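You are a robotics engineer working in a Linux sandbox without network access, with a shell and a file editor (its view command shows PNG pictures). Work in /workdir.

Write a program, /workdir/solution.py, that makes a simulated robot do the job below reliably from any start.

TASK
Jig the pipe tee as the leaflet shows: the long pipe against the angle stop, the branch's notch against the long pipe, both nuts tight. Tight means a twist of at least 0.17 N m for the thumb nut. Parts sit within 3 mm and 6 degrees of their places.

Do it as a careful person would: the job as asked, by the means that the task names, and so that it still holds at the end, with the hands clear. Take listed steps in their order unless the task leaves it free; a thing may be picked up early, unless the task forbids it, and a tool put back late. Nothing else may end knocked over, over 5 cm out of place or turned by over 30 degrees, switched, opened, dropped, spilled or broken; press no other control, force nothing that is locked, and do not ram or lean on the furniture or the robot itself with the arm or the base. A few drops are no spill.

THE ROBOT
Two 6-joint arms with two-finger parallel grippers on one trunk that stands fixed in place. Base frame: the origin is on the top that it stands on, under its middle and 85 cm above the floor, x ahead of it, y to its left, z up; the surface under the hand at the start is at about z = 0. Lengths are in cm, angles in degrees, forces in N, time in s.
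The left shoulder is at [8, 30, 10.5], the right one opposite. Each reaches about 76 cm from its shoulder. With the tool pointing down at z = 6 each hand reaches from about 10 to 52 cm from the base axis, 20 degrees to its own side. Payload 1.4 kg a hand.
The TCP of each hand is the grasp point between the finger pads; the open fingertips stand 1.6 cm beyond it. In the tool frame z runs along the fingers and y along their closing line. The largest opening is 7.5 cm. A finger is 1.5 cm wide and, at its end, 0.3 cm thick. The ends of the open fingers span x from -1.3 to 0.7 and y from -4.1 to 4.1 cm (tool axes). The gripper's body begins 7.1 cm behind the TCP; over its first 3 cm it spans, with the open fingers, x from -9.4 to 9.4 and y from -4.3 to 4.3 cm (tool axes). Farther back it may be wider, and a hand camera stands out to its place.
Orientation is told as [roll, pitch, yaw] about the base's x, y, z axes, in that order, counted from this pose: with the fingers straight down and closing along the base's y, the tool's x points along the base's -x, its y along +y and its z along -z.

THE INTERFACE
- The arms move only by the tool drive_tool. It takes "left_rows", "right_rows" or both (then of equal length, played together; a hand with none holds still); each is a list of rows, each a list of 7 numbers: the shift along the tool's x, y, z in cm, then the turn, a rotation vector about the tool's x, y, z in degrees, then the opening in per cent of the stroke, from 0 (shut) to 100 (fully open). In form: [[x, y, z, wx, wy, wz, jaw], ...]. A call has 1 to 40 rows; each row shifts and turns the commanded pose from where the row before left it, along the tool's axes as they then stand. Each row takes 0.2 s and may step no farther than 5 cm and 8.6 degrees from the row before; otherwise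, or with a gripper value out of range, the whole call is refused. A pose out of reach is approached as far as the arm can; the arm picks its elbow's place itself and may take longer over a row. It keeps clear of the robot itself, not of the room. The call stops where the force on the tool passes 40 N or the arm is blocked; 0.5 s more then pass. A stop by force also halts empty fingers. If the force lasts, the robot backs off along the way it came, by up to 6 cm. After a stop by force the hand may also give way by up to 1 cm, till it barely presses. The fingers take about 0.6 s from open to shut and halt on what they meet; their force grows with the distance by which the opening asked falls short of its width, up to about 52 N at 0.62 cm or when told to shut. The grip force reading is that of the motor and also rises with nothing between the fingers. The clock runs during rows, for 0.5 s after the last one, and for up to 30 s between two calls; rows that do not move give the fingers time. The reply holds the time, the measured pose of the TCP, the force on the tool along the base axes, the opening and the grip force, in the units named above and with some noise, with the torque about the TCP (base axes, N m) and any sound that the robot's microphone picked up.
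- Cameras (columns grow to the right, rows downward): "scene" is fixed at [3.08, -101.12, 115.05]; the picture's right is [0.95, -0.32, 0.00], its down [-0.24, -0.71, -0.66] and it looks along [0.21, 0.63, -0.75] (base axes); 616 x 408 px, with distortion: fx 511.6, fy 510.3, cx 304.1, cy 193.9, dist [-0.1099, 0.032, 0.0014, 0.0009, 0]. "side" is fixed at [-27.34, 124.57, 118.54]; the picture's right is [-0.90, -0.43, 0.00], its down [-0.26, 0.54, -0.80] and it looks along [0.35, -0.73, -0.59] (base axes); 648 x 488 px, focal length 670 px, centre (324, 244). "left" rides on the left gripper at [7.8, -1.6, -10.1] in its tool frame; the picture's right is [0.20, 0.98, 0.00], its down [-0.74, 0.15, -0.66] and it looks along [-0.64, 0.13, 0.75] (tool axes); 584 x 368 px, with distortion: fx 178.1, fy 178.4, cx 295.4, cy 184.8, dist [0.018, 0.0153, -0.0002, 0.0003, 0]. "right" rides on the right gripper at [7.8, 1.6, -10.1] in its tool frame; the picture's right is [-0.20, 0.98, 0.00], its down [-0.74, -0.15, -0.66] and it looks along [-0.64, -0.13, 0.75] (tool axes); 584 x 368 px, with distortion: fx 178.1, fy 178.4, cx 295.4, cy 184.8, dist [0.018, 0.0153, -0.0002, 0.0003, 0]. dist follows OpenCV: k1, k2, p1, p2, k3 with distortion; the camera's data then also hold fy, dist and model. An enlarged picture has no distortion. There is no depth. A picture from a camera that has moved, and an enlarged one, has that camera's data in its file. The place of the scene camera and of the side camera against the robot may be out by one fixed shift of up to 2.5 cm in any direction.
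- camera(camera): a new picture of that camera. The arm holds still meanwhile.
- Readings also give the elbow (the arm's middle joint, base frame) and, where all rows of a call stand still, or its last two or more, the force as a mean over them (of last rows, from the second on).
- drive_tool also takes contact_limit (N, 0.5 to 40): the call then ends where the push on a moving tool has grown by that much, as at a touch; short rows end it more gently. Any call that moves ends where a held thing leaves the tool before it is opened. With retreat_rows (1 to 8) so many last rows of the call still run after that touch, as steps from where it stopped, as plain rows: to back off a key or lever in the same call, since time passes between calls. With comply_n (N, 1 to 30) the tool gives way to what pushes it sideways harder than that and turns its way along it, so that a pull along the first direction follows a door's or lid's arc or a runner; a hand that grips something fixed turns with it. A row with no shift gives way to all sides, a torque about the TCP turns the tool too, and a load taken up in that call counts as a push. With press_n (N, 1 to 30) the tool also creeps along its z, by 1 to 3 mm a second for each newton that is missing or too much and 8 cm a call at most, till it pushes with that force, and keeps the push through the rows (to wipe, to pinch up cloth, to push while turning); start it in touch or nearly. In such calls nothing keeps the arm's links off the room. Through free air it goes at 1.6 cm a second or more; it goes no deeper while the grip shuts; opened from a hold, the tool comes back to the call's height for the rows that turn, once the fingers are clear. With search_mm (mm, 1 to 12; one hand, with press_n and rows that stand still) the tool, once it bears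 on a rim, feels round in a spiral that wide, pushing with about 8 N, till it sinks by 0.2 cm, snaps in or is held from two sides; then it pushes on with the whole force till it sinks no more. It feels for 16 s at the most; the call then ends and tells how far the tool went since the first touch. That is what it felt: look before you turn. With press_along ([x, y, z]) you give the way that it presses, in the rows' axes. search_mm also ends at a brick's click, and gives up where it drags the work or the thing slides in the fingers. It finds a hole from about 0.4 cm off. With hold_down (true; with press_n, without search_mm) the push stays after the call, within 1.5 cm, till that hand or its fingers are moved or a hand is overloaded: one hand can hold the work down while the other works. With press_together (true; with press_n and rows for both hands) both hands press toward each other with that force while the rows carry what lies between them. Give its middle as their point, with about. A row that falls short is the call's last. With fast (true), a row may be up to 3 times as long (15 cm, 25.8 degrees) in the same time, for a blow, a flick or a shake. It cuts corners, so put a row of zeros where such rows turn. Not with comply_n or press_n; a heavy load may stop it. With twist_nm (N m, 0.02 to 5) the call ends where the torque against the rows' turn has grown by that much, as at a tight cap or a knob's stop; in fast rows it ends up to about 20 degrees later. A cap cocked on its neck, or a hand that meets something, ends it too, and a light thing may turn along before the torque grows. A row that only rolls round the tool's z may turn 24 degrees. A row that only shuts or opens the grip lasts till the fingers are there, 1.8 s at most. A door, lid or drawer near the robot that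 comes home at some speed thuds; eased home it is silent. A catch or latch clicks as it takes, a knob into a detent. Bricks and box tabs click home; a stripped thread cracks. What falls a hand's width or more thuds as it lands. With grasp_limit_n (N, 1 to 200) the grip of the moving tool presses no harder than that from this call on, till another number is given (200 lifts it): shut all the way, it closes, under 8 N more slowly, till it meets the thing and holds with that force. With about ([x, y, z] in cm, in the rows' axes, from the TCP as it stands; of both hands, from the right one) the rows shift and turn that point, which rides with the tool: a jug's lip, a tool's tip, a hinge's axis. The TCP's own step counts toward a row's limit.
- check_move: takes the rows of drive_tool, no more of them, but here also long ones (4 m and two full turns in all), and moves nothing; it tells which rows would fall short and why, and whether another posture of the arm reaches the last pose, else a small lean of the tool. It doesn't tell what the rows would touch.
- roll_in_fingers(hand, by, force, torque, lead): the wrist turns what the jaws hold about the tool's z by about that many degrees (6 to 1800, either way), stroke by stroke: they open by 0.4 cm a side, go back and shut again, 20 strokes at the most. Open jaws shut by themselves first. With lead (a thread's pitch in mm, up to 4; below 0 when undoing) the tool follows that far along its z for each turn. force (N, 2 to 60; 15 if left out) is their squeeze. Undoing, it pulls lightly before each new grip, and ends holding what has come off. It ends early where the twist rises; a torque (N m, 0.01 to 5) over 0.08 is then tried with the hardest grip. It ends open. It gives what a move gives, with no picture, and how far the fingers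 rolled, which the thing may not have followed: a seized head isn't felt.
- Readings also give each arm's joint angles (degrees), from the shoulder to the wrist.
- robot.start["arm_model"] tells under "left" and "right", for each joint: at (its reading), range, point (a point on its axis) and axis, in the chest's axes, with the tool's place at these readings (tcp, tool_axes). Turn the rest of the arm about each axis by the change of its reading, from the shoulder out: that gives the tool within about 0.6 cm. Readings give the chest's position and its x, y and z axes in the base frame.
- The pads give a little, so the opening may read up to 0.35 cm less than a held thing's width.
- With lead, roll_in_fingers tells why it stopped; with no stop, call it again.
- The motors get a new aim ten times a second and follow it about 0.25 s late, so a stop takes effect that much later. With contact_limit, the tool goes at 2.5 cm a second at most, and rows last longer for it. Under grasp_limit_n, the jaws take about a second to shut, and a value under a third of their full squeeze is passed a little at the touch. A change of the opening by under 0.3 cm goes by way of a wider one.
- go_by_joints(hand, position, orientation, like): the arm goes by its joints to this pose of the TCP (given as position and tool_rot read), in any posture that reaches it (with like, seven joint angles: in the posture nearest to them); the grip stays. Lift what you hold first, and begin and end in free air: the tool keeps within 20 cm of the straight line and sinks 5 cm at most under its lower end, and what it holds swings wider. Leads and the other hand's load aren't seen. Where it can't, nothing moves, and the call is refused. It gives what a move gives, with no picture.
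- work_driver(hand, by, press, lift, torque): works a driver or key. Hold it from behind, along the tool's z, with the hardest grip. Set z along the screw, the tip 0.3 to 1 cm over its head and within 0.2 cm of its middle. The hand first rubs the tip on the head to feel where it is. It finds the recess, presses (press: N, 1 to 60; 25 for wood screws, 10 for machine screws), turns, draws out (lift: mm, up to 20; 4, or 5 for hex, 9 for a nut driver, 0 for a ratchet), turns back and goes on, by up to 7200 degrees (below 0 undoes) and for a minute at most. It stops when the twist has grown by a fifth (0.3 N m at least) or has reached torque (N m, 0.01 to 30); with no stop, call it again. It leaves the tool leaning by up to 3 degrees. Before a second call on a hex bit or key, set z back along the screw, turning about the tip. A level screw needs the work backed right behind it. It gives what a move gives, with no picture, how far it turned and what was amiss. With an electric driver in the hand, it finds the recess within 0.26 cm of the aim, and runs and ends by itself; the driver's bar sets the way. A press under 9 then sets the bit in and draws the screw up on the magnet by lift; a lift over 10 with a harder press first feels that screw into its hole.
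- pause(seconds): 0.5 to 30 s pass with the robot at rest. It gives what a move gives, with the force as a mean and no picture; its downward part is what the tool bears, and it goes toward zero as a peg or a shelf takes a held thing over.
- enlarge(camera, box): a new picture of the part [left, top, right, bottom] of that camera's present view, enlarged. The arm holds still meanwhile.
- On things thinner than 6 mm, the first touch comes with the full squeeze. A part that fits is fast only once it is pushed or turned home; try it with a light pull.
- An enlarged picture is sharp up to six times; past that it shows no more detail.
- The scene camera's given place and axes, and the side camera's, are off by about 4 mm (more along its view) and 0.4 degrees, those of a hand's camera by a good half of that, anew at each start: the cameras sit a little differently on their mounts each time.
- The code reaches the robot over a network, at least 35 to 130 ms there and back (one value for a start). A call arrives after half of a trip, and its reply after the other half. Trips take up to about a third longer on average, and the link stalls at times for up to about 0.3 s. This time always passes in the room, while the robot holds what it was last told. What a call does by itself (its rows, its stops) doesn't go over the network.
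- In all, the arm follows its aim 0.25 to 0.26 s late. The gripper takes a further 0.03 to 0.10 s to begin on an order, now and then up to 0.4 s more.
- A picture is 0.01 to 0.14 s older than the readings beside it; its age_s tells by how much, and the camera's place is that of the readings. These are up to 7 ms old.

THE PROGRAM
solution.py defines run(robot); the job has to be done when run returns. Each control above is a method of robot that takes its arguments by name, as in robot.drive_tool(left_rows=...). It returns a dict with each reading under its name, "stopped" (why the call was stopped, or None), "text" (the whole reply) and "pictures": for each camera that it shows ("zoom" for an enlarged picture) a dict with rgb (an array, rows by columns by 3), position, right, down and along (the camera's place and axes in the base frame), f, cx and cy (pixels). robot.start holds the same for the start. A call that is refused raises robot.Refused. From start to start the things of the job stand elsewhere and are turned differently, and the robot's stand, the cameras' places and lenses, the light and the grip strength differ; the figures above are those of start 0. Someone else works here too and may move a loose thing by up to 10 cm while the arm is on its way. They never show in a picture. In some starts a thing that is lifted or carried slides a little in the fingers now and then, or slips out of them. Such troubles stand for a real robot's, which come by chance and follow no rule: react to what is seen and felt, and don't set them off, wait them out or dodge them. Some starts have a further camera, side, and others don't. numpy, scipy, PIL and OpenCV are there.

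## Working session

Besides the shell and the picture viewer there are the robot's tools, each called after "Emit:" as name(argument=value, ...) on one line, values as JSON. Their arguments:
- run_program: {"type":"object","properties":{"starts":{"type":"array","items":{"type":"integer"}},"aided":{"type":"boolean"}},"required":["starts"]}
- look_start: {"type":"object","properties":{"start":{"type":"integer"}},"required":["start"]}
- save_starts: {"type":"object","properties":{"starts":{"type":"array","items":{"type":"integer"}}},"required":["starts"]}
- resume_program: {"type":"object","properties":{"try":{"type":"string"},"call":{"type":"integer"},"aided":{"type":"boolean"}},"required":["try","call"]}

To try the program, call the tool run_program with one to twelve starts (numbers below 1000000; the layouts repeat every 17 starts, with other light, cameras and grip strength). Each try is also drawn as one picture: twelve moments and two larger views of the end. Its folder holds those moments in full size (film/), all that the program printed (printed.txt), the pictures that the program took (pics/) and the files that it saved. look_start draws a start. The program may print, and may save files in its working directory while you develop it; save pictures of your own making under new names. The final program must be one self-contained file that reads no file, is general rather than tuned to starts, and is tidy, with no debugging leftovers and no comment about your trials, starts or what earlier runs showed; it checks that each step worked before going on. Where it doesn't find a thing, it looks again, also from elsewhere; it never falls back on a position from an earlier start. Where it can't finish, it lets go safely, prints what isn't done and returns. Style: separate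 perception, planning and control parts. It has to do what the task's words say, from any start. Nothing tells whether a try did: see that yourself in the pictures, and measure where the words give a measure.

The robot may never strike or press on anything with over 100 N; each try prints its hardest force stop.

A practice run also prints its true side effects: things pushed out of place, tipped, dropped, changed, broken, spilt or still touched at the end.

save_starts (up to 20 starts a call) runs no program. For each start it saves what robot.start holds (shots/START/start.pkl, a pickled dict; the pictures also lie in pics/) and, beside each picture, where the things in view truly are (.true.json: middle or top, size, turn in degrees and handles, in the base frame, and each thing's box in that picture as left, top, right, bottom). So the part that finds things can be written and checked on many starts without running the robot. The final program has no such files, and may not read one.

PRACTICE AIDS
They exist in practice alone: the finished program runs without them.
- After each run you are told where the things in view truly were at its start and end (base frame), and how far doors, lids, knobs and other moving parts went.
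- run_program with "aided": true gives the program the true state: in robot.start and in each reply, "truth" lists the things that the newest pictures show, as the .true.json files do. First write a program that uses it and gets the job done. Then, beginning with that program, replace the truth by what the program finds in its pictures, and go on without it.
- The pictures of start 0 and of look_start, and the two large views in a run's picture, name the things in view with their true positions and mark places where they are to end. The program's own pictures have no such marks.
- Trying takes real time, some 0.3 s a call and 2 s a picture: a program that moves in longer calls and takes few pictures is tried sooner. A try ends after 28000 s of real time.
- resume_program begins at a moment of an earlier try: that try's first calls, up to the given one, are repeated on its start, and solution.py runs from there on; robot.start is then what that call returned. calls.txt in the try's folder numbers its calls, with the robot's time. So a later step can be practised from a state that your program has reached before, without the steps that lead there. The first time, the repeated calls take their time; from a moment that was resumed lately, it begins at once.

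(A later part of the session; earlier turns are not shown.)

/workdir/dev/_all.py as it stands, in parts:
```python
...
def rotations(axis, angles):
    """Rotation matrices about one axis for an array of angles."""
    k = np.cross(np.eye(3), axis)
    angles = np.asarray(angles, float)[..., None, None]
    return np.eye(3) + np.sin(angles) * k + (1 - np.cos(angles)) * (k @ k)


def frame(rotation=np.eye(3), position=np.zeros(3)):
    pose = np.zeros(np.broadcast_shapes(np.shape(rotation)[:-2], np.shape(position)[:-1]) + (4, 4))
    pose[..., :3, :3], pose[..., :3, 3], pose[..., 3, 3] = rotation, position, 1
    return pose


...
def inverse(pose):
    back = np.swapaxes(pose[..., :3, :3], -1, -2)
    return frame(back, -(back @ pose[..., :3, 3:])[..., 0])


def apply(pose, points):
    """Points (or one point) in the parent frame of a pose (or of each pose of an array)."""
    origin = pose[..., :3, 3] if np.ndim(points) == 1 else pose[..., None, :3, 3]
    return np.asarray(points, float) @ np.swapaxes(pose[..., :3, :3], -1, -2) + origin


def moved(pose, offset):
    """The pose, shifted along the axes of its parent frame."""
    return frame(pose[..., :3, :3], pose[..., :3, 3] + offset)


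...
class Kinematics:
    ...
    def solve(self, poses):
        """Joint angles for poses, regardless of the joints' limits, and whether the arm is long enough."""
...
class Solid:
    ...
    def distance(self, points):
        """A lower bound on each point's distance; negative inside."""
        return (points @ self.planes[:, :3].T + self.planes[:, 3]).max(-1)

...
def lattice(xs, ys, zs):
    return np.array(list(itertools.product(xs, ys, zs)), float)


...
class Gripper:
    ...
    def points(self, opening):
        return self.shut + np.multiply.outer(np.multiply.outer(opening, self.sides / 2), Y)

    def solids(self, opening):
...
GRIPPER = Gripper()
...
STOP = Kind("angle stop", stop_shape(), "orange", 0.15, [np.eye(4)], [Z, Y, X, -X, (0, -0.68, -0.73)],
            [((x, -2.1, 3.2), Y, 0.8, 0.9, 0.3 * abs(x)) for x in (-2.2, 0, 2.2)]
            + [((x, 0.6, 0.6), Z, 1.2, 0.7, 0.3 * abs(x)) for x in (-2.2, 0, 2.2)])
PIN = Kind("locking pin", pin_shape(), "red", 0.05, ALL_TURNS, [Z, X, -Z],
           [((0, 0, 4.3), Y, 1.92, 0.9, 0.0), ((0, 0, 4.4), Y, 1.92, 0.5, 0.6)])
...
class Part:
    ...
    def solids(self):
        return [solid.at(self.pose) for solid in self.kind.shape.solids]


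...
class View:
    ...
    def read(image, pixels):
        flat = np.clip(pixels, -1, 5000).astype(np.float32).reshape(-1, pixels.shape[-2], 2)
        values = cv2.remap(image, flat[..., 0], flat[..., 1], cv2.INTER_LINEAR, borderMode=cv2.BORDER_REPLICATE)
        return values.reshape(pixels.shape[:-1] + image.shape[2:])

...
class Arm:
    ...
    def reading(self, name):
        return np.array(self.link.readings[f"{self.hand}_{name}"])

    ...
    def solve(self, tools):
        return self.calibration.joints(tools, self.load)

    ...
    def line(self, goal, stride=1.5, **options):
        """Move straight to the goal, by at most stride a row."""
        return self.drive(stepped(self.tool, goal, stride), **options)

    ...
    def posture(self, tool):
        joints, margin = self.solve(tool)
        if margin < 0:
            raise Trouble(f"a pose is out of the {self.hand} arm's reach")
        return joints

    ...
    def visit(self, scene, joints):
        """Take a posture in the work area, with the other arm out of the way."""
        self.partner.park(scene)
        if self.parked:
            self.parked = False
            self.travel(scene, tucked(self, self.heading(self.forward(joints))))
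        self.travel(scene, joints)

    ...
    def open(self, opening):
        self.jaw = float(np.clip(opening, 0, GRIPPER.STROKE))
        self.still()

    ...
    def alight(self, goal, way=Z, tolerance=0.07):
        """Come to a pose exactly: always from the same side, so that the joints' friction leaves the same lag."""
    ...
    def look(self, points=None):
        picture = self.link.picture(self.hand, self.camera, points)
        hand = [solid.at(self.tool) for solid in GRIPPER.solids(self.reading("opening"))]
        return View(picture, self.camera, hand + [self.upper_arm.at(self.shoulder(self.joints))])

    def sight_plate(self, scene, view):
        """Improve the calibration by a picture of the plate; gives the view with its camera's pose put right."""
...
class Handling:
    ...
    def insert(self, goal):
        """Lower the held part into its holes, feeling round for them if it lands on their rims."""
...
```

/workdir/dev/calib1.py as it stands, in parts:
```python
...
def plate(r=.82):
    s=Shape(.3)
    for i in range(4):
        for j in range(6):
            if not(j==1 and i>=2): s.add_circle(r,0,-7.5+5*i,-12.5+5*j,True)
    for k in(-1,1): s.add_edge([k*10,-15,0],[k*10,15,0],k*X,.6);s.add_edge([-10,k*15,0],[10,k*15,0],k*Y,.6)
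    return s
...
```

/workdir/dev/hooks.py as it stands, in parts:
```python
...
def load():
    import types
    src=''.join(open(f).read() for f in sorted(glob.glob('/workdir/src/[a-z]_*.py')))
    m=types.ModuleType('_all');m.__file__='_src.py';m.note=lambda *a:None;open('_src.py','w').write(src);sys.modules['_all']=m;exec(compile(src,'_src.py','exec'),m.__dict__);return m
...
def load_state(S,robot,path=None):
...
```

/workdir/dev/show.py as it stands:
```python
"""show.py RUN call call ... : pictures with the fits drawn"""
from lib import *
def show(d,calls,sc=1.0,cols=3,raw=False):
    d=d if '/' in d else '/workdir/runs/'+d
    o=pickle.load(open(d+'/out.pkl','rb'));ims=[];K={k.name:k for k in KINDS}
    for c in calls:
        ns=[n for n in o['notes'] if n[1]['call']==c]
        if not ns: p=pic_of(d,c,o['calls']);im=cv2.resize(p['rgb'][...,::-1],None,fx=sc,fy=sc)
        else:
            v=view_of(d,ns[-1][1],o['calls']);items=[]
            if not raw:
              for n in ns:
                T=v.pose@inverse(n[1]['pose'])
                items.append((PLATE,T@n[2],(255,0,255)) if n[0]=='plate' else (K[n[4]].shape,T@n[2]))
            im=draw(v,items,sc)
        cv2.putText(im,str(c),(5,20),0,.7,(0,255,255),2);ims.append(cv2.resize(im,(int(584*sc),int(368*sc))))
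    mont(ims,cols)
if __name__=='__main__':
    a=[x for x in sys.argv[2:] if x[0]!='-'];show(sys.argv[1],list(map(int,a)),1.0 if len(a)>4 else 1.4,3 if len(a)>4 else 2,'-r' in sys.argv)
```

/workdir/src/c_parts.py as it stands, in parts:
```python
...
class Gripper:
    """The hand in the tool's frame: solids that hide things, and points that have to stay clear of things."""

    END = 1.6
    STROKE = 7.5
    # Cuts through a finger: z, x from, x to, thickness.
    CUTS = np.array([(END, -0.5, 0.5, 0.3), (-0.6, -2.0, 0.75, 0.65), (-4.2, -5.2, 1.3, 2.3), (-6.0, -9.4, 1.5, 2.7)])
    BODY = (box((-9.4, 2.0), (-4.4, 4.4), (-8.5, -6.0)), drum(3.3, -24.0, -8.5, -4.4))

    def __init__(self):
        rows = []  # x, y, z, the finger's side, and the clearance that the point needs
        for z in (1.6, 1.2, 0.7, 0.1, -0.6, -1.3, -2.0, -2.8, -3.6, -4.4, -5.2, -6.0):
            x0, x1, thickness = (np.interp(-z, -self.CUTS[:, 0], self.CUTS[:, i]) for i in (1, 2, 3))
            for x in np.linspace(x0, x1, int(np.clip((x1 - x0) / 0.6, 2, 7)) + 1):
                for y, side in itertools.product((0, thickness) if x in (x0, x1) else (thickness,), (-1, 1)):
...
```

View /workdir/dev/a.png

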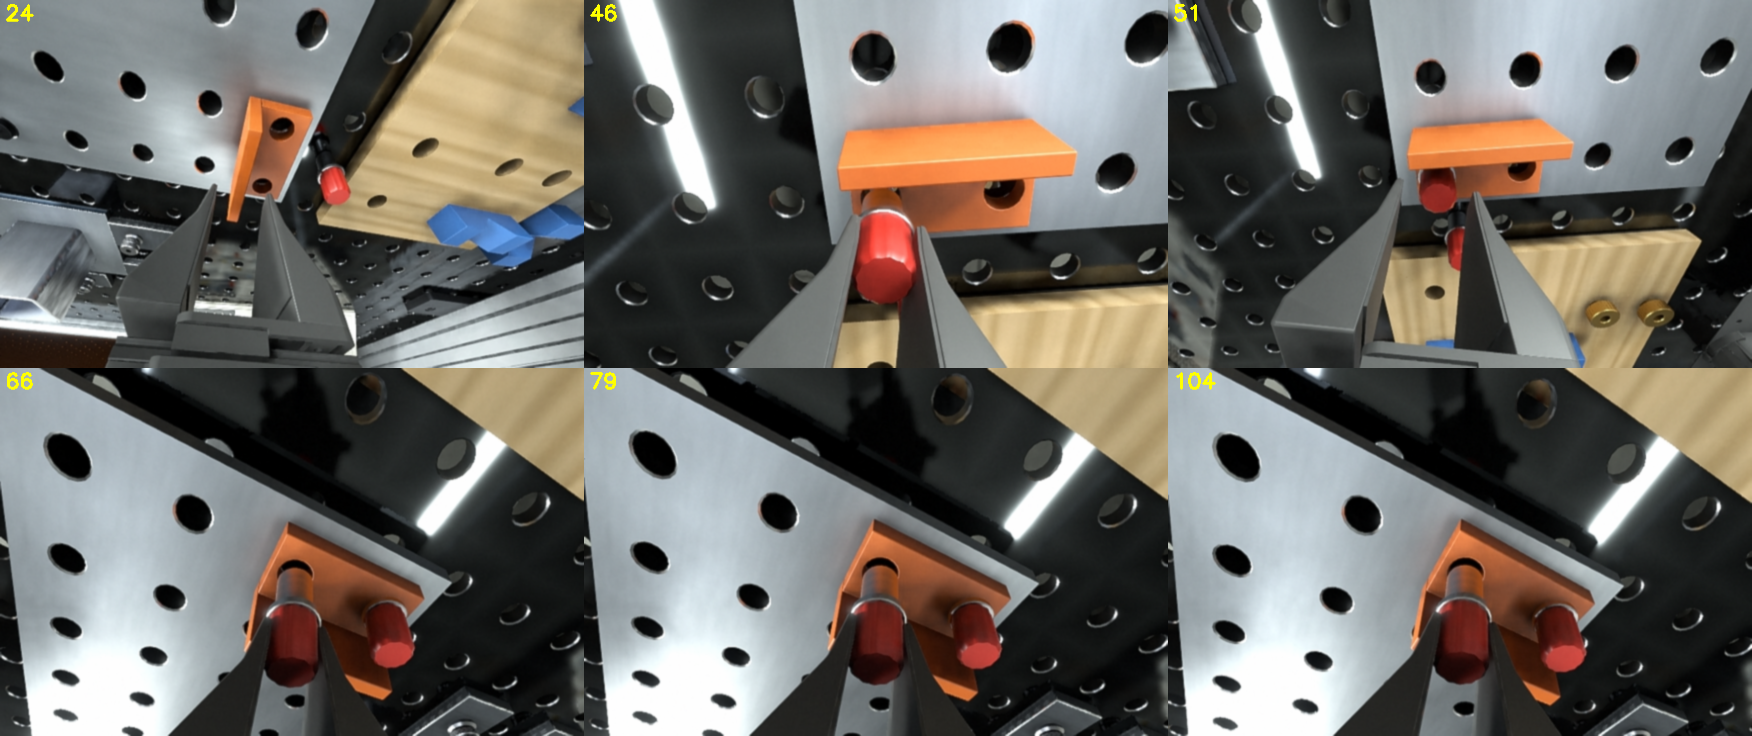

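```bash
cd /workdir; cat > dev/t.py <<'E'
from lib import *
import hooks,_all as S
d='/workdir/runs/012_start0'
o=pickle.load(open(d+'/out.pkl','rb'))
class Rb: start=dict(time_s=222.5)
job,start=hooks.load_state(S,Rb,d+'/state_222.50.pkl')
arm=job.arms[0];sc=job.scene
stop=[p for p in sc.parts if p.kind is STOP][0]
for c in (66,67,68,69,81,82,106,107,124,125,182,191):
    r=o['calls'][c-1][2]
    if 'left_position' not in r: r=o['calls'][c-2][2]
    job.link.readings.update(r)
    t=arm.tool;P=apply(t,GRIPPER.points(arm.reading('opening')))
    out=[]
    for s in stop.solids()+[x for p in sc.parts if p.kind is PIN and p.step for x in p.solids()[:1]]:
        dd=s.distance(P);out.append((dd.min().round(2),GRIPPER.points(arm.reading('opening'))[dd.argmin()]))
    print(c,(inverse(sc.plate)@t)[:3,3],'z',(inverse(sc.plate)@t)[:3,2],'y',(inverse(sc.plate)@t)[:3,1],out[1:],arm.reading('contact_force'),arm.reading('moment'))
print(o['calls'][68][2]['text'][:600])
print(o['calls'][66][2]['text'][:600])
E
cd dev; python t.py
```

```text
66 [ 2.43 12.45  6.74] z [ 0.03 -0.12 -0.99] y [0.97 0.25 0.  ] [(np.float64(0.74), array([-0.5, -1.2,  1.6])), (np.float64(2.63), array([-1.11,  1.34,  0.7 ]))] [ 0.3 -0.6 -0.7] [-0.02  0.02  0.02]
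67 [ 2.46 12.48  4.99] z [ 0.04 -0.13 -0.99] y [0.97 0.25 0.01] [(np.float64(0.26), array([-1.11, -1.34,  0.7 ])), (np.float64(2.35), array([-0.53,  1.87, -1.3 ]))] [-0.9  1.9 -1.2] [0.   0.01 0.01]
68 [ 2.44 12.48  5.01] z [ 0.04 -0.13 -0.99] y [0.97 0.25 0.01] [(np.float64(0.26), array([-1.11, -1.34,  0.7 ])), (np.float64(2.37), array([-0.53,  1.87, -1.3 ]))] [-1.4  0.5 -0.7] [ 0.03 -0.03  0.  ]
69 [ 2.17 12.6   4.54] z [ 0.05 -0.16 -0.98] y [0.97 0.25 0.01] [(np.float64(0.18), array([-1.52, -0.9 ,  0.1 ])), (np.float64(2.36), array([-1.23,  1.87, -1.3 ]))] [ 2.1 -0.1  6.9] [-0.19  0.13  0.06]
81 [ 2.47 12.59  5.02] z [ 0.03 -0.11 -0.99] y [0.97 0.26 0.  ] [(np.float64(0.37), array([-1.11, -1.34,  0.7 ])), (np.float64(2.32), array([-1.31,  1.54, -0.6 ]))] [-1.7  0.6 -1. ] [ 0.01 -0.02  0.04]
82 [ 2.22 12.83  4.44] z [ 0.04 -0.17 -0.98] y [ 0.96  0.27 -0.  ] [(np.float64(0.26), array([-1.52, -1.43,  0.1 ])), (np.float64(2.18), array([-1.93,  1.87, -1.3 ]))] [ 1.1 -1.  10.2] [-0.07 -0.05 -0.02]
106 [ 2.45 12.61  5.22] z [ 0.03 -0.08 -1.  ] y [0.97 0.26 0.  ] [(np.float64(0.4), array([-1.11, -1.34,  0.7 ])), (np.float64(2.34), array([-1.31,  1.54, -0.6 ]))] [-1.1  0.8 -0.9] [-0.03  0.01  0.01]
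107 [ 2.09 12.63  4.65] z [ 0.05 -0.13 -0.99] y [0.97 0.26 0.02] [(np.float64(0.2), array([-1.52, -0.89,  0.1 ])), (np.float64(2.44), array([-1.93,  1.86, -1.3 ]))] [ 2.5 -0.9  7.5] [-0.26  0.16  0.04]
124 [ 2.44 12.53  5.13] z [ 0.01 -0.06 -1.  ] y [ 0.97  0.26 -0.01] [(np.float64(0.34), array([-1.11, -1.34,  0.7 ])), (np.float64(2.37), array([-1.31,  1.54, -0.6 ]))] [-2.2  1.6 -0.8] [-0.01  0.    0.02]
125 [ 2.08 12.81  4.63] z [ 0.04 -0.12 -0.99] y [0.96 0.26 0.01] [(np.float64(0.31), array([-1.52, -1.43,  0.1 ])), (np.float64(2.35), array([-1.93,  1.86, -1.3 ]))] [ 1.8 -0.6  2.7] [-0.12  0.14  0.06]
182 [ 2.44 12.6   4.97] z [ 0.03 -0.11 -0.99] y [ 0.96  0.26 -0.  ] [(np.float64(0.34), array([-1.52, -1.43,  0.1 ])), (np.float64(2.3), array([-0.53,  1.86, -1.3 ]))] [-2.2  2.1 -0.1] [-0.12 -0.02  0.  ]
191 [ 2.41 12.57  5.05] z [ 0.03 -0.11 -0.99] y [ 0.97  0.26 -0.  ] [(np.float64(0.35), array([-1.11, -1.33,  0.7 ])), (np.float64(2.38), array([-0.53,  1.86, -1.3 ]))] [-1.7  1.  -0.2] [ 0.01 -0.02  0.  ]
time_s: 264.7
left_position: [34.53, 3.5, 7.64]
left_tool_rot: [0.6, -10.2, -73.7]
left_contact_force: [2.1, -0.1, 6.9]
left_mean force: [0.38, 0.73, 8.03]
left_moment: [-0.19, 0.13, 0.06]
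left_opening: 1.79
left_gripper_force: 51.9
left_joint angles: [44.1, 26.4, 0.0, 82.1, 62.4, 85.6, -29.2]
left_elbow: [15.9, 20.39, 34.2]
right_position: [8.76, -46.53, 21.52]
right_tool_rot: [0.2, -20.2, -80.6]
right_contact_force: [0.2, -0.1, -0.2]
right_mean force: [0.02, 0.07, 0.01]
right_moment: [0.0, -0.02, -0.01]
right_opening: 7.5
right_gripper_force: 0.1
right_joint angles: [-80.7, -26.7, 0.0, 103.3
time_s: 246.2
left_position: [34.81, 3.39, 8.09]
left_tool_rot: [0.4, -8.0, -73.4]
left_contact_force: [-0.9, 1.9, -1.2]
left_moment: [0.0, 0.01, 0.01]
left_opening: 1.79
left_gripper_force: 52.5
left_joint angles: [44.4, 29.1, 0.0, 77.1, 66.7, 86.5, -28.8]
left_elbow: [16.59, 19.58, 33.61]
right_position: [8.76, -46.53, 21.52]
right_tool_rot: [0.2, -20.2, -80.6]
right_contact_force: [0.8, 0.0, 0.0]
right_moment: [0.03, -0.02, -0.01]
right_opening: 7.5
right_gripper_force: 0.1
right_joint angles: [-80.7, -26.7, 0.0, 103.3, 83.2, 89.8, -0.1]
right_elbow: [4.4, -20.29, 34.1]
left joints allow a 
```

```bash
cd /workdir; sed -n 123,128p runs/012_start0/calls.txt; cat > dev/x.py <<'E'
arm=job.arms[0];sc=job.scene
def probe(name,roll,offs,jaw):
    arm.jaw=jaw
    for off in offs:
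        T=sc.plate@frame(rotations(Z,roll*DEG)@TOOL_DOWN,[-10-off,8,1.6+1.0])
        m=arm.solve(np.array([T,moved(T,-3.6*Z)]))[1]
        if off==offs[0]: arm.visit(sc,arm.posture(moved(T,2*Z)))
        arm.alight(T);arm.sight_plate(sc,arm.look(apply(sc.plate,lattice((-10,0),(0,15),[0]))));arm.alight(T)
        st=arm.line(moved(T,-3.6*Z),0.3,contact_limit=3)
        t=inverse(sc.plate)@arm.tool
        edge=apply(inverse(t),np.array([-10,8,0.]))
        log('PROBE',name,off,'edge in tool',edge,'opening',arm.reading('opening'),bool(st),arm.reading('contact_force'),m)
        arm.line(T,0.6)
probe('back',0,[0.6,1.0,1.5,2.0,2.6,3.2],0.0)
probe('side',-90,[0.35,0.6,0.9,1.2],0.0)
E
echo '{"script":"/workdir/dev/x.py"}' > dev/cfg.json
```

```text
123 219.6 s drive_tool
124 220.6 s drive_tool
125 222.5 s drive_tool
126 222.6 s enlarge
127 224.9 s drive_tool
128 225.9 s drive_tool
```

Emit:
resume_program(try="012_start0", call=125, aided=true)

```text
start 0: the program ran to its end; ended at 334 s after 65 calls; force stops 0; side effects: none; picture: runs/013_start0/film.png
truly, at the start (base frame, cm): vee block middle [41.0, 26.0, 3.0], turned -90.0 degrees; vee block middle [41.5, 33.7, 2.1], turned -176.0 degrees; vee block middle [29.0, 26.0, 3.0], turned -90.0 degrees; angle stop middle [22.6, 26.0, 4.4], turned -90.0 degrees; locking pin middle [38.7, 9.2, 2.8], turned -23.0 degrees; locking pin middle [19.1, 8.2, 2.8], turned -180.0 degrees; long pipe middle [33.4, -38.0, 3.3], turned -98.0 degrees; notched branch pipe middle [37.9, -48.2, 3.3], turned -98.0 degrees; bridge clamp middle [19.9, -47.8, 2.6], turned -66.0 degrees; thumb nut middle [26.1, 18.5, 2.9], turned -171.0 degrees; thumb nut middle [21.3, 18.8, 2.9], turned -147.0 degrees;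 tooling board middle [32.5, 21.5, 1.1], turned -90.0 degrees; pipe board middle [32.7, -43.0, 1.2], turned -98.0 degrees; hollow metal block middle [59.2, -20.9, 5.6], turned -90.0 degrees; fixture plate middle [32.5, -9.0, 5.3], turned -90.0 degrees; steel base plate middle [59.4, -20.8, 0.4], turned -90.0 degrees
truly, at the end (base frame, cm): vee block middle [41.0, 26.0, 3.0], turned -90.0 degrees; vee block middle [41.5, 33.7, 2.1], turned -176.0 degrees; vee block middle [29.0, 26.0, 3.0], turned -90.0 degrees; angle stop middle [37.6, 3.1, 5.3], turned 0.0 degrees; locking pin middle [38.7, 9.2, 2.8], turned -23.0 degrees; locking pin middle [40.0, 3.5, 4.4], turned 16.0 degrees; long pipe middle [33.4, -38.0, 3.3], turned -98.0 degrees; notched branch pipe middle [37.9, -48.2, 3.3], turned -98.0 degrees; bridge clamp middle [19.9, -47.8, 2.6], turned -66.0 degrees; thumb nut middle [26.1, 18.5, 2.9], turned -171.0 degrees; thumb nut middle [21.3, 18.8, 2.9], turned -147.0 degrees; fixture plate middle [32.5, -9.0, 5.3], turned -90.0 degrees; tooling board middle [32.5, 21.5, 1.1], turned -90.0 degrees; pipe board middle [32.7, -43.0, 1.2], turned -98.0 degrees; steel test strip middle [28.0, -64.0, 0.3], turned -87.0 degrees; knurled fixture pin middle [55.0, -5.0, 0.9], turned -90.0 degrees
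truly, parts that move: emergency stop knob slides from 0 (shut) to 7 (open) mm: 0 at the start, 0 to 0 on the way, 0 at the end; axis carriage slides from 0 (shut) to 1300 (open) mm: 0 at the start, 0 to 0 on the way, 0 at the end
real 121.05587983131409 cpu 2.157197985
```

```bash
cd /workdir; dev/lg 013_start0 | grep "PROBE\|Trace\|Error\|Trouble"; sed -n 1,40p dev/_all.py >/dev/null; python - <<'E'
import pickle
o=pickle.load(open('/workdir/runs/013_start0/out.pkl','rb'))
for c in o['calls']:
    if c[1].get('contact_limit'): print(c[2]['stopped'])
E
```

```text
[6 233s] PROBE back 0.6 edge in tool [-0.62 0. 1.75] opening 0.0 True [-0.4 0. 1.6] [23.69 31.26]
[14 245s] PROBE back 1.0 edge in tool [-1.19 0.01 1.04] opening 0.0 True [-1.2 0.3 -0.4] [24.08 31.67]
[19 253s] PROBE back 1.5 edge in tool [-1.81 0.07 0.37] opening 0.0 True [-1.4 0.2 0.9] [24.43 32.03]
[26 264s] PROBE back 2.0 edge in tool [-2.08 -0.03 0.11] opening 0.0 True [-0.9 0.9 0.2] [24.63 32.25]
[34 278s] PROBE back 2.6 edge in tool [-2.77 0.01 -0.56] opening 0.0 True [-0.5 0.7 -0.2] [24.91 32.55]
[39 287s] PROBE back 3.2 edge in tool [-3.2 -0.01 -1.01] opening 0.0 False [-0.7 0.6 1.4] [25.16 32.83]
[45 299s] PROBE side 0.35 edge in tool [-0.12 0.62 -0.85] opening 0.0 True [0.1 0.1 -1. ] [22.2 29.67]
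[52 311s] PROBE side 0.6 edge in tool [0.03 0.77 -1.04] opening 0.0 False [-1.1 0.5 0. ] [22.19 29.67]
[59 323s] PROBE side 0.9 edge in tool [-0.05 0.91 -1. ] opening 0.0 False [0.2 -0.2 0.9] [22.36 29.84]
[64 332s] PROBE side 1.2 edge in tool [-0. 1.19 -0.98] opening 0.0 False [-0.5 -0.4 1.2] [22.46 29.95]
stopped in row 5 (left hand): the force on the tool changed by as much as was asked; the commanded pose now lies on the row's line, as far along as the tool got
stopped in row 8 (left hand): the force on the tool changed by as much as was asked; the commanded pose now lies on the row's line, as far along as the tool got
stopped in row 11 (left hand): the force on the tool changed by as much as was asked; the commanded pose now lies on the row's line, as far along as the tool got
stopped in row 11 (left hand): the force on the tool changed by as much as was asked; the commanded pose now lies on the row's line, as far along as the tool got
stopped in row 12 (left hand): the force on the tool changed by as much as was asked; the commanded pose now lies on the row's line, as far along as the tool got
None
stopped in row 13 (left hand): the force on the tool changed by as much as was asked; the commanded pose now lies on the row's line, as far along as the tool got
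None
None
None
```

```bash
cd /workdir; cat dev/ed.py; python - <<'E'
import sys; sys.path.insert(0,'dev')
s=open('src/c_parts.py').read()
a="CUTS = np.array([(END, -0.5, 0.5, 0.3), (-0.6, -2.0, 0.75, 0.65), (-4.2, -5.2, 1.3, 2.3), (-6.0, -9.4, 1.5, 2.7)])"
assert a in s
s=s.replace(a,"CUTS = np.array([(END, -0.7, 0.65, 0.3), (-0.6, -2.8, 0.75, 0.65), (-4.2, -6.3, 1.3, 2.3), (-6.0, -9.4, 1.5, 2.7)])")
open('src/c_parts.py','w').write(s)
E
cat dev/plan.py; echo '{"until":9}' > dev/cfg.json; cd dev; time python plan.py 0 1 6 12 2>&1 | cut -c1-250
```

```text
def sub(f,a,b,c=1):
    f='/workdir/src/'+f;s=open(f).read();assert a in s,(f,a);open(f,'w').write(s.replace(a,b,c))
def between(f,a,b,new):
    f='/workdir/src/'+f;s=open(f).read();i=s.index(a);j=s.index(b,i+1) if b else len(s);open(f,'w').write(s[:i]+new+s[j:])
"""offline test of the route planner on true layouts"""
from fake import *
from det import truth_of,Y0
import _all
def build(n):
    job=Job(Fake(n));sc=job.scene=Scene(shift(32.5,Y0[n%17],3));seen=set()
    for t in truth_of(n):
        nm=t['name'];c=np.array(t.get('centre',[0,0,0]));
        if 'yaw' not in t: continue
        R=spin(Z,t['yaw'])
        if nm=='tooling board': sc.boards.append(moved(R,[c[0],c[1],2.1]))
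        if nm=='pipe board': sc.boards.append(moved(R,[c[0],c[1],1.55]))
        k={'vee block':VEE,'angle stop':STOP,'locking pin':PIN,'thumb nut':NUT,'bridge clamp':CLAMP,'long pipe':LONG_PIPE,'notched branch pipe':BRANCH}.get(nm)
        if not k: continue
        if k in(LONG_PIPE,BRANCH): R=spin(Z,t['yaw']+90)@spin(Y,90);c[2]=3.25
        elif k is CLAMP: R=R@(spin(X,90) if t['tilt']==90 else spin(Y,t['tilt']))
        elif t['tilt']==90: R=R@spin(X,90)
        sc.parts.append(Part(k,moved(R,c-apply(R,k.middle))))
    if len(sc.boards)<2:
        p=[p for p in sc.parts if p.kind is LONG_PIPE][0];sc.boards.append(moved(levelled(p.pose@spin(Y,-90)@spin(Z,90),1.55),[1,-5,0]))
    return job
if __name__=='__main__':
  for n in map(int,sys.argv[1:]):
    job=build(n);sc=job.scene;arms=[a for a in job.arms if norm(a.kinematics.base-sc.plate[:3,3])<62];out=[];T0=time.time()
    for step in STEPS:
        o=''
        for leg in range(4):
            t0=time.time()
            c=[p for p in sc.parts if p.kind is step.kind and not p.step]
            if not c: o+='missing';break
            if leg==0: part=min(c,key=lambda p:norm(p.middle-sc.plate[:3,3]))
            cost,st=plan_carry(arms,sc,part,step)
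            if not st: o+='NONE';part.pose=sc.plate@step.seat;part.step=step;break
            tl=[np.degrees(np.arccos(-(s.pose@s.grasp)[2,2])) for s in st]
            o+=f"{st[0].arm.hand[0].upper()}{cost:.1f}[{tl[0]:.0f},{tl[1]:.0f}]"
            part.pose=st[1].pose
            if st[1].use=='seat': part.step=step;break
        out.append(step.kind.name.split()[0][:3]+':'+o)
    print(n,' '.join(out),'%.0fs'%(time.time()-T0),flush=True)
0 ang:L0.1[8,8] loc:L0.3[15,15] loc:L0.6[8,8] vee:L6.1[38,38] vee:L4.9[0,0]R1.8[8,8] vee:L1.4[15,15] lon:R0.2[0,15] bra:R0.8[0,0] bri:R1.2[15,15] thu:R2.7[15,15] thu:R3.1[23,23] 5s
1 ang:L0.0[0,0] loc:L0.0[0,0] loc:L0.0[0,0] vee:L3.1[0,0] vee:L2.5[15,15] vee:L0.3[8,8] lon:R1.0[8,17] bra:R1.3[7,7] bri:R8.4[0,0]R1.7[23,23] thu:L1.0[15,15] thu:L2.3[15,15] 3s
6 ang:L0.0[8,8] loc:L0.1[8,8] loc:L0.3[8,8] vee:L3.9[0,0] vee:L3.4[30,30] vee:L10.5[45,45]R3.6[60,30] lon:R0.2[0,15] bra:R0.8[7,7] bri:R1.1[2,23] thu:L4.1[30,30] thu:L5.2[30,30] 6s
12 ang:L0.1[8,8] loc:L0.3[15,15] loc:L0.6[8,8] vee:R4.8[0,0] vee:L4.9[0,0]R1.8[8,8] vee:L0.6[8,8] lon:R0.2[0,15] bra:R0.8[0,0] bri:R15.2[15,15]R9.3[30,60]R2.7[60,30] thu:R2.3[15,15] thu:R5.0[38,38] 8s
real	0m22.838s
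user	0m25.863s
sys	0m0.584s
```

Emit:
resume_program(try="012_start0", call=125, aided=true)

```text
start 0: the program ran to its end; ended at 945 s after 366 calls; force stops 0; side effects: tee run is still touched; picture: runs/014_start0/film.png
truly, at the start (base frame, cm): vee block middle [41.0, 26.0, 3.0], turned -90.0 degrees; vee block middle [41.5, 33.7, 2.1], turned -176.0 degrees; vee block middle [29.0, 26.0, 3.0], turned -90.0 degrees; angle stop middle [22.6, 26.0, 4.4], turned -90.0 degrees; locking pin middle [38.7, 9.2, 2.8], turned -23.0 degrees; locking pin middle [19.1, 8.2, 2.8], turned -180.0 degrees; long pipe middle [33.4, -38.0, 3.3], turned -98.0 degrees; notched branch pipe middle [37.9, -48.2, 3.3], turned -98.0 degrees; bridge clamp middle [19.9, -47.8, 2.6], turned -66.0 degrees; thumb nut middle [26.1, 18.5, 2.9], turned -171.0 degrees; thumb nut middle [21.3, 18.8, 2.9], turned -147.0 degrees; tooling board middle [32.5, 21.5, 1.1], turned -90.0 degrees; pipe board middle [32.7, -43.0, 1.2], turned -98.0 degrees; hollow metal block middle [59.2, -20.9, 5.6], turned -90.0 degrees; fixture plate middle [32.5, -9.0, 5.3], turned -90.0 degrees; steel base plate middle [59.4, -20.8, 0.4], turned -90.0 degrees
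truly, at the end (base frame, cm): vee block middle [37.5, -1.5, 3.9], turned 0.0 degrees; vee block middle [37.5, -21.5, 3.9], turned 180.0 degrees; vee block middle [30.0, -9.0, 3.9], turned -90.0 degrees; angle stop middle [37.6, 3.2, 5.3], turned 0.0 degrees; locking pin middle [35.0, 3.5, 4.4], turned -11.0 degrees; long pipe middle [37.5, -14.3, 12.2], turned 176.0 degrees; notched branch pipe middle [37.9, -48.2, 3.3], turned -98.0 degrees; bridge clamp middle [19.9, -47.8, 2.6], turned -66.0 degrees; thumb nut middle [26.1, 18.5, 2.9], turned -171.0 degrees; thumb nut middle [21.3, 18.8, 2.9], turned -147.0 degrees; fixture plate middle [32.5, -9.0, 5.3], turned -90.0 degrees; emergency stop knob middle [9.0, 53.4, 8.2], slid to 0.0 (shut 0.0, open 0.7); knurled fixture pin middle [55.0, -10.0, 0.9], turned -19.0 degrees; axis far button middle [3.5, 61.2, 6.0], slid to -0.0 (shut 0.0, open 0.4); flat fixture stop middle [55.0, -7.2, 0.6], turned -90.0 degrees; knurled fixture pin middle [55.0, -5.0, 0.9], turned -90.0 degrees
truly, parts that move: axis carriage slides from 0 (shut) to 1300 (open) mm: 0 at the start, 0 to 0 on the way, 0 at the end; emergency stop knob slides from 0 (shut) to 7 (open) mm: 0 at the start, 0 to 0 on the way, 0 at the end; axis far button slides from 0 (shut) to 4 (open) mm: -0 at the start, -0 to -0 on the way, -0 at the end; axis home button slides from 0 (shut) to 4 (open) mm: -0 at the start, -0 to -0 on the way, -0 at the end
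Traceback (most recent call last):
  File "solution.py", line 16, in run
    job.carry_out(step);save_state(S,job,L,step.name)
    ~~~~~~~~~~~~~^^^^^^
  File "_src.py", line 2047, in carry_out
    raise Trouble(f"{step.name} could not be set")
_all.Trouble: the long pipe could not be set

real 1368.0515735149384 cpu 96.4815541
```

```bash
cd /workdir; dev/lg 014_start0 "alight\|guess\|plate \|err\|hover\| sup " | head -120
```

```text
[0 0s] step the second locking pin
[0 0s] route locking pin 0.690502684781644 [('left', (0.1)), ('left', (0.6))]
[6 231s] feel 0.19 [-0.4 -1. 0.2] False
[6 231s] at grasp [-0.05 0.04 -0.19 0.06 0.31 0.25]
[8 233s] width 1.79 1.92
[21 251s] feel 0.30 [-1. 1.3 -0.3] True
[22 252s] feel 0.32 [-0.5 0. 0. ] True
[22 252s] lowered -0.03145410677294458
[26 256s] put [0.03 0.01 -0.12 -0.12 -0.33 0.07]
[26 256s] STATE the second locking pin resume at 25
[26 256s] step the vee block at the stop
[26 256s] route vee block 6.485242364377083 [('left', (1.6)), ('left', (3.9))]
[26 256s] route vee block 6.472816828445701 [('left', (1.5)), ('left', (3.9))]
[26 256s] route vee block 6.566239719596164 [('left', (1.6)), ('left', (3.9))]
[33 273s] feel 0.05 [0.2 0.7 1.2] False
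[33 273s] at grasp [-0.02 -0.04 -0.05 -0.08 -0.11 -0.28]
[35 275s] width 2.75 2.8
[47 295s] feel 0.28 [-1.5 -0.3 0.7] True
[48 296s] feel 0.24 [-1.4 1.5 2.2] False
[48 296s] lowered -0.09055884067457542
[52 299s] put [-0.18 0.01 0.07 -0.04 -0.13 -0.33]
[52 299s] STATE the vee block at the stop resume at 51
[52 299s] step the vee block behind the studs
[52 299s] route vee block 5.819565684068352 [('left', (0.0)), ('left', (0.0)), ('right', (0.0)), ('right', (0.8))]
[52 299s] route vee block 5.875052675701452 [('right', (3.5)), ('right', (2.1))]
[59 312s] feel -0.22 [-0.6 0.1 -0.5] False
[59 312s] at grasp [0.08 -0.01 0.22 -0.03 -0.1 -0.07]
[61 315s] width 2.75 2.8
[68 326s] feel 0.21 [1.4 -0.1 2.8] False
[72 330s] put [-0.05 0.08 0.09 0.53 -0.5 -0.42]
[72 330s] step the vee block behind the studs
[72 330s] route vee block 1.819565684064109 [('right', (0.0)), ('right', (0.8))]
[72 330s] route vee block 5.875052675701452 [('right', (3.5)), ('right', (2.1))]
[82 354s] feel 0.11 [-0.8 -1. -0.5] False
[82 354s] at grasp [-0.03 -0.01 -0.11 0. 0.22 0.01]
[84 356s] width 2.75 2.8
[91 367s] feel 0.08 [2. 1.3 2.8] False
[91 367s] lowered -0.2883728600407114
[95 370s] put [-0.1 -0.04 0.18 -0.12 -0.25 0.09]
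[95 370s] STATE the vee block behind the studs resume at 94
[95 370s] step the branch's vee block
[95 370s] route vee block 0.502720685590403 [('left', (0.0)), ('left', (0.2))]
[105 391s] feel -0.05 [-0.5 0.3 0. ] False
[105 391s] at grasp [-0.08 0.15 0.05 -0.02 0.01 0.19]
[107 393s] width 2.75 2.8
[114 404s] feel 0.20 [1.8 -3. 2.2] False
[114 404s] lowered -0.13884060758159045
[118 408s] put [-0.05 0.21 0.24 0.39 -0.43 0.04]
[118 408s] STATE the branch's vee block resume at 117
[118 408s] step the long pipe
[118 408s] route long pipe 0.218590546159764 [('right', (0.0)), ('right', (0.2))]
[129 431s] feel -0.03 [-1. 0.8 -0.3] False
[129 431s] at grasp [0.01 -0.02 0.03 0.04 -0.07 -0.22]
[131 434s] width 3.34 3.37
[140 450s] feel 0.24 [-1.1 0.3 0.9] True
[141 451s] feel 0.19 [-2. -1.1 4.5] False
[141 451s] lowered -0.16336089539576815
[143 453s] feel 0.82 [-2. -4. 1.8] False
[147 457s] put [0. 0.67 0.15 -0.13 -0.05 -0.11]
[147 457s] trouble the long pipe does not sit right
[148 459s] step the long pipe
[148 459s] route long pipe 0.21859293483425518 [('right', (0.0)), ('right', (0.2))]
[156 470s] feel 0.08 [0.4 0.8 1.3] False
[156 470s] at grasp [0. 0.03 -0.08 -0.01 -0.11 0.03]
[158 472s] width 3.34 3.37
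[160 474s] path -0.11386032407796598 [38.37 -12.14 9.93] [37.98 -11.93 14.91]
[167 488s] feel 0.28 [-0.9 0.1 1.6] True
[168 489s] feel 0.20 [-3. -2.1 3.9] False
[168 489s] lowered -0.14722979985794993
[170 490s] feel 0.80 [-1.7 -4.2 0.1] False
[174 494s] put [0.01 0.44 0.12 -0.13 -0.03 -0.12]
[174 494s] trouble the long pipe does not sit right
[175 497s] step the long pipe
[175 497s] route long pipe 0.21859110166558302 [('right', (0.0)), ('right', (0.2))]
[182 506s] feel 0.14 [0.1 -0.2 0.7] False
[182 506s] at grasp [-0.03 0.1 -0.14 0.03 -0.06 -0.16]
[184 508s] width 3.33 3.37
[186 510s] path -0.10698758868054781 [38.31 -11.9 9.84] [38. -12.05 14.92]
[193 525s] feel 0.32 [-1.4 1.2 -0.1] False
[193 525s] lowered -0.03140013969389788
[195 526s] feel 0.65 [-2.6 -4.3 -2.8] False
[199 530s] put [-0.41 0.32 1.3 -0.57 -0.24 0.99]
[199 530s] trouble the long pipe does not sit right
[200 532s] step the long pipe
[200 532s] route long pipe 0.4168012631452041 [('right', (0.2)), ('right', (0.2))]
[203 536s] trouble a long pipe is not where it was
[212 550s] parts [('angl', array([38. , 3.1, 5.4])), ('vee ', array([38.4, -21.4, 3.7])), ('vee ', array([38.2, -1.5, 3.8])), ('vee ', array([30.7, -9.3, 3.7])), ('lock',
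[220 566s] parts [('angl', array([38. , 3.1, 5.4])), ('vee ', array([38.4, -21.4, 3.7])), ('vee ', array([38.2, -1.5, 3.8])), ('vee ', array([30.7, -9.3, 3.7])), ('lock',
[228 584s] parts [('angl', array([38. , 3.1, 5.4])), ('vee ', array([38.4, -21.4, 3.7])), ('vee ', array([38.2, -1.5, 3.8])), ('vee ', array([30.7, -9.3, 3.7])), ('lock',
[236 600s] parts [('angl', array([38. , 3.1, 5.4])), ('vee ', array([38.4, -21.4, 3.7])), ('vee ', array([38.2, -1.5, 3.8])), ('vee ', array([30.7, -9.3, 3.7])), ('lock',
[244 622s] parts [('angl', array([38. , 3.1, 5.4])), ('vee ', array([38.4, -21.4, 3.7])), ('vee ', array([38.2, -1.5, 3.8])), ('vee ', array([30.7, -9.3, 3.7])), ('lock',
[252 639s] parts [('angl', array([38. , 3.1, 5.4])), ('vee ', array([38.4, -21.4, 3.7])), ('vee ', array([38.2, -1.5, 3.8])), ('vee ', array([30.7, -9.3, 3.7])), ('lock',
[260 654s] parts [('angl', array([38. , 3.1, 5.4])), ('vee ', array([38.4, -21.4, 3.7])), ('vee ', array([38.2, -1.5, 3.8])), ('vee ', array([30.7, -9.3, 3.7])), ('lock',
[268 674s] parts [('angl', array([38. , 3.1, 5.4])), ('vee ', array([38.4, -21.4, 3.7])), ('vee ', array([38.2, -1.5, 3.8])), ('vee ', array([30.7, -9.3, 3.7])), ('lock',
[276 691s] parts [('angl', array([38. , 3.1, 5.4])), ('vee ', array([38.4, -21.4, 3.7])), ('vee ', array([38.2, -1.5, 3.8])), ('vee ', array([30.7, -9.3, 3.7])), ('lock',
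[284 709s] parts [('angl', array([38. , 3.1, 5.4])), ('vee ', array([38.4, -21.4, 3.7])), ('vee ', array([38.2, -1.5, 3.8])), ('vee ', array([30.7, -9.3, 3.7])), ('lock',
[292 728s] parts [('angl', array([38. , 3.1, 5.4])), ('vee ', array([38.4, -21.4, 3.7])), ('vee ', array([38.2, -1.5, 3.8])), ('vee ', array([30.7, -9.3, 3.7])), ('lock',
[292 728s] step the long pipe
[292 728s] route long pipe 0.48183011901185147 [('right', (0.2)), ('right', (0.2))]
[299 744s] feel -0.08 [0.1 -0.2 0.1] False
[299 744s] at grasp [0.08 0.04 0.08 -0.09 -0.01 0.01]
[301 747s] width 3.34 3.37
[311 763s] feel 1.66 [-2.2 -1.2 -2.2] True
[312 764s] feel 1.51 [-2.3 -1.6 -1.6] True
[313 765s] feel 1.49 [-1.1 -1.4 -1.9] True
[313 765s] lowered 1.1433102373235604
[314 782s] search ['the right tool went since the first touch: [0.06, -0.04, -0.04]']
[314 782s] searched 1.081786792816807
[314 782s] trouble the long pipe does not go home
[315 784s] step the long pipe
[315 784s] route long pipe 0.23217502768680384 [('right', (0.0)), ('right', (0.2))]
[322 795s] feel 1.59 [-0.3 -2.6 -2.8] True
[323 796s] feel 1.51 [-1. -1. -1.3] True
[323 796s] lowered 1.1591846075517536
[324 813s] search ['the right tool went since the first touch: [0.07, -0.01, -0.06]']
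[324 813s] searched 0.9939052970390838
[324 813s] trouble the long pipe does not go home
[325 815s] step the long pipe
[325 815s] route long pipe 0.419763555416744 [('right', (0.0)), ('right', (0.4))]
[332 826s] feel 1.50 [-1.4 -2.3 -1.8] True
```

```bash
cd /workdir; dev/lg 014_start0 | awk -F'[][ ]' '/^\[/{n=$2} (n>=118&&n<=147)||(n>=186&&n<=203)'; dev/lg 014_start0 | grep -A1 "vee block sup" | grep err | cut -c1-60 | tr '\n' ';'; python dev/show.py 014_start0 127 139 142 147 194 199
```

```text
[118 408s] plate left sup 0.85 n 201 [0.04 -0.01 0.02] [-0.22 -0.16 0.06]
[118 408s] 0.72 vee block sup 0.74 n 190 [30.71 -9.27 2.76] d [0.01 -0.14 -0.1 ] [-0.39 0.42 -0.2 ]
 err [0.06 -0.2 -0.24] true [-2.5 0. 0.9] yaw -90.0 tilt 0
[118 408s] put [-0.05 0.21 0.24 0.39 -0.43 0.04]
[118 408s] STATE the branch's vee block resume at 117
[118 408s] step the long pipe
[118 408s] route long pipe 0.218590546159764 [('right', (0.0)), ('right', (0.2))]
[124 423s] 0.60 long pipe sup 0.60 n 160 [34.47 -37.89 3.06] d [-0.18 0.11 -0.03] [-0.05 -0.41 0.37]
 err [0.04 0.12 -0.24] true [0.9 -29. 0.3] yaw -98.0 tilt 90
[126 425s] 0.56 long pipe sup 0.56 n 141 [33.94 -37.89 3.05] d [-0.53 0.01 -0. ] [-0.05 -0.43 -0.14]
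 err [-0.49 0.13 -0.25] true [0.9 -29. 0.3] yaw -98.0 tilt 90
[129 431s] feel -0.03 [-1. 0.8 -0.3] False
[129 431s] at grasp [0.01 -0.02 0.03 0.04 -0.07 -0.22]
[131 434s] width 3.34 3.37
[133 436s] 0.70 long pipe sup 0.70 n 65 [34.27 -37.95 5.7 ] d [-0.01 -0.02 0.1 ] [0.08 0.62 -0.17]
 err [-0.57 0.17 -0.1 ] true [1.3 -29.1 2.8] yaw -98.0 tilt 90
[135 440s] plate right sup 0.74 n 175 [-0.19 -0.13 0.32] [0.13 -1.25 -0.27]
[135 440s] 0.72 long pipe sup 0.72 n 65 [37.47 -11.66 13.88] d [0.01 -0. 0.03] [-0.32 -0. -0.26]
 err [0.07 -0.39 -0.12] true [4.2 -2.3 11. ] yaw 0.0 tilt 90
[135 440s] hover [0.73 -0.25 -1.6 0.17 -2.12 0.45]
[139 446s] plate right sup 0.68 n 142 [-0.17 -0.1 0.33] [0.21 -1.13 -0.07]
[139 446s] 0.74 long pipe sup 0.74 n 65 [38.17 -11.91 12.53] d [-0.03 0. 0.03] [0.1 0. 0.08]
 err [-0.03 -0.45 -0.07] true [5. -2.5 9.6] yaw 0.0 tilt 90
[139 446s] hover [0.03 -0. -0.25 -0.15 0.27 -0.12]
[140 450s] feel 0.24 [-1.1 0.3 0.9] True
[141 451s] feel 0.19 [-2. -1.1 4.5] False
[141 451s] lowered -0.16336089539576815
[142 451s] plate right sup 0.68 n 81 [0.1 -0.02 0.11] [-0.03 0.1 0.03]
[142 451s] 0.62 long pipe sup 0.62 n 55 [38.2 -12.03 6.49] d [-0.02 -0. -0.01] [-0.09 -0. -0.03]
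 err [0. -0.47 -0.11] true [5. -2.6 3.6] yaw 0.0 tilt 90
[143 453s] feel 0.82 [-2. -4. 1.8] False
[147 457s] plate right sup 0.75 n 180 [0.08 -0.09 -0.05] [0.14 0.01 -0.39]
[147 457s] 0.57 long pipe sup 0.57 n 134 [38.18 -11.88 6.43] d [0.07 -0.13 -0.06] [0.13 0. 0.55]
 err [-0.01 -0.32 -0.17] true [5. -2.6 3.6] yaw 0.0 tilt 90
[147 457s] put [0. 0.67 0.15 -0.13 -0.05 -0.11]
[147 457s] trouble the long pipe does not sit right
[186 510s] 0.56 long pipe sup 0.56 n 71 [38.29 -11.77 8.99] d [-0.02 0. 0.05] [0.13 0. -0.03]
 err [-0.01 -0.6 -0.01] true [5.1 -2.2 6. ] yaw 0.0 tilt 90
[186 510s] path -0.10698758868054781 [38.31 -11.9 9.84] [38. -12.05 14.92]
[188 515s] plate right sup 0.72 n 175 [-0.26 -0.16 0.15] [-0.03 -0.78 -0.18]
[188 515s] 0.76 long pipe sup 0.77 n 70 [37.77 -12.03 14.04] d [0.05 -0.01 -0.04] [-0.57 -0. -0.33]
 err [-0.03 -0.56 0.04] true [4.6 -2.5 11. ] yaw 0.0 tilt 90
[188 515s] hover [0.43 0.11 -1.75 0.49 -1.37 0.56]
[192 521s] plate right sup 0.69 n 139 [-0.15 -0.08 0.16] [0.55 -0.84 -0.23]
[192 521s] 0.79 long pipe sup 0.79 n 69 [38.23 -11.9 12.16] d [0.02 -0. -0.04] [-0.14 -0. -0.09]
 err [0.03 -0.63 -0.04] true [5. -2.3 9.2] yaw 0.0 tilt 89
[192 521s] hover [-0.03 -0.02 0.12 -0.02 0.26 0.15]
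[193 525s] feel 0.32 [-1.4 1.2 -0.1] False
[193 525s] lowered -0.03140013969389788
[194 525s] plate right sup 0.69 n 79 [-0.03 0.13 -0.03] [0.1 0.54 0.31]
[194 525s] 0.62 long pipe sup 0.62 n 58 [38.26 -11.93 6.47] d [-0.01 0.01 -0.09] [0.33 0. 0.19]
 err [0.06 -0.66 -0.13] true [5. -2.3 3.6] yaw 0.0 tilt 90
[195 526s] feel 0.65 [-2.6 -4.3 -2.8] False
[199 530s] plate right sup 0.78 n 173 [0.11 -0.07 -0.08] [-0.09 -0.06 -0.1 ]
[199 530s] 0.51 long pipe sup 0.51 n 104 [38.6 -11.54 5.28] d [0.46 0.06 -1.18] [0.46 0.01 -0.91]
 err [0.41 -0.38 -1.32] true [5. -2.2 3.6] yaw 0.0 tilt 90
[199 530s] put [-0.41 0.32 1.3 -0.57 -0.24 0.99]
[199 530s] trouble the long pipe does not sit right
[200 532s] step the long pipe
[200 532s] route long pipe 0.4168012631452041 [('right', (0.2)), ('right', (0.2))]
[203 536s] 0.06 long pipe sup 0.08 n 71 [38.39 -12.34 5.24] d [-0.21 -0.8 -0.04] [-0.33 -0.03 -0.9 ]
 err [0.19 -1.18 -1.36] true [5. -2.2 3.6] yaw 0.0 tilt 90
[203 536s] trouble a long pipe is not where it was
 err [-0.03 -0.07 -0.16] true [8.5 35. 0. ] yaw -90.0 tilt 0; err [-0.03 -0.15 -0.15] true [8.5 35. 0. ] yaw -90.0 tilt 0; err [-0.13 0.01 -0.1 ] true [8.7 35. 2.8] yaw -90.0 tilt 0; err [0.18 0.01 -0.28] true [3.9 7.4 4.5] yaw -1.0 tilt 1; err [0.15 0.03 -0.22] true [5. 7.6 3. ] yaw 0.0 tilt 3; err [0.14 0.01 -0.21] true [4.8 7.5 2.8] yaw -1.0 tilt 3; err [0.18 -0.01 -0.07] true [5. 7.5 0.9] yaw 0.0 tilt 0; err [0.08 -0.06 -0.12] true [9. 42.7 -0.9] yaw -176.0 tilt ; err [0.08 -0.07 -0.14] true [9. 42.7 -0.9] yaw -176.0 tilt ; err [0.05 -0.03 -0.08] true [9.3 42.7 1.9] yaw -176.0 tilt ; err [0.08 0.04 -0.14] true [-7.2 6.4 5. ] yaw -128.0 tilt 1; err [0.11 0.06 -0.11] true [-6.8 6.2 2.8] yaw -128.0 tilt 1; err [0.05 0.06 -0.09] true [-6.7 6.2 2.1] yaw -128.0 tilt 0; err [0.09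 0.07 -0.24] true [-6.7 6.2 2.1] yaw -128.0 tilt 0; err [0.08 0.06 -0.2 ] true [-6.7 6.2 2.1] yaw -128.0 tilt 0; err [0.04 0.08 -0.15] true [-6.6 6.4 4.7] yaw -128.0 tilt 0; err [0.08 0.08 -0.18] true [4.8 -12.7 4.8] yaw -180.0 tilt ; err [0.08 0.1 -0.21] true [4.9 -12.6 2.9] yaw 180.0 tilt 1; err [0.1 0.04 -0.18] true [5. -12.5 0.9] yaw 180.0 tilt 0; err [0.08 -0.27 -0.32] true [-3.5 35. 0. ] yaw -90.0 tilt 0; err [0.11 -0.19 -0.3 ] true [-3.5 35. 0. ] yaw -90.0 tilt 0; err [0.07 -0.25 -0.21] true [-3.4 35. 2.9] yaw -90.0 tilt 0; err [0.03 -0.06 -0.11] true [-2.9 0.2 4.5] yaw -90.0 tilt 0; err [0.08 -0.12 -0.14] true [-2.6 0.1 2.8] yaw -90.0 tilt 0; err [0.06 -0.2 -0.24] true [-2.5 0. 0.9] yaw -90.0 tilt 0;
```

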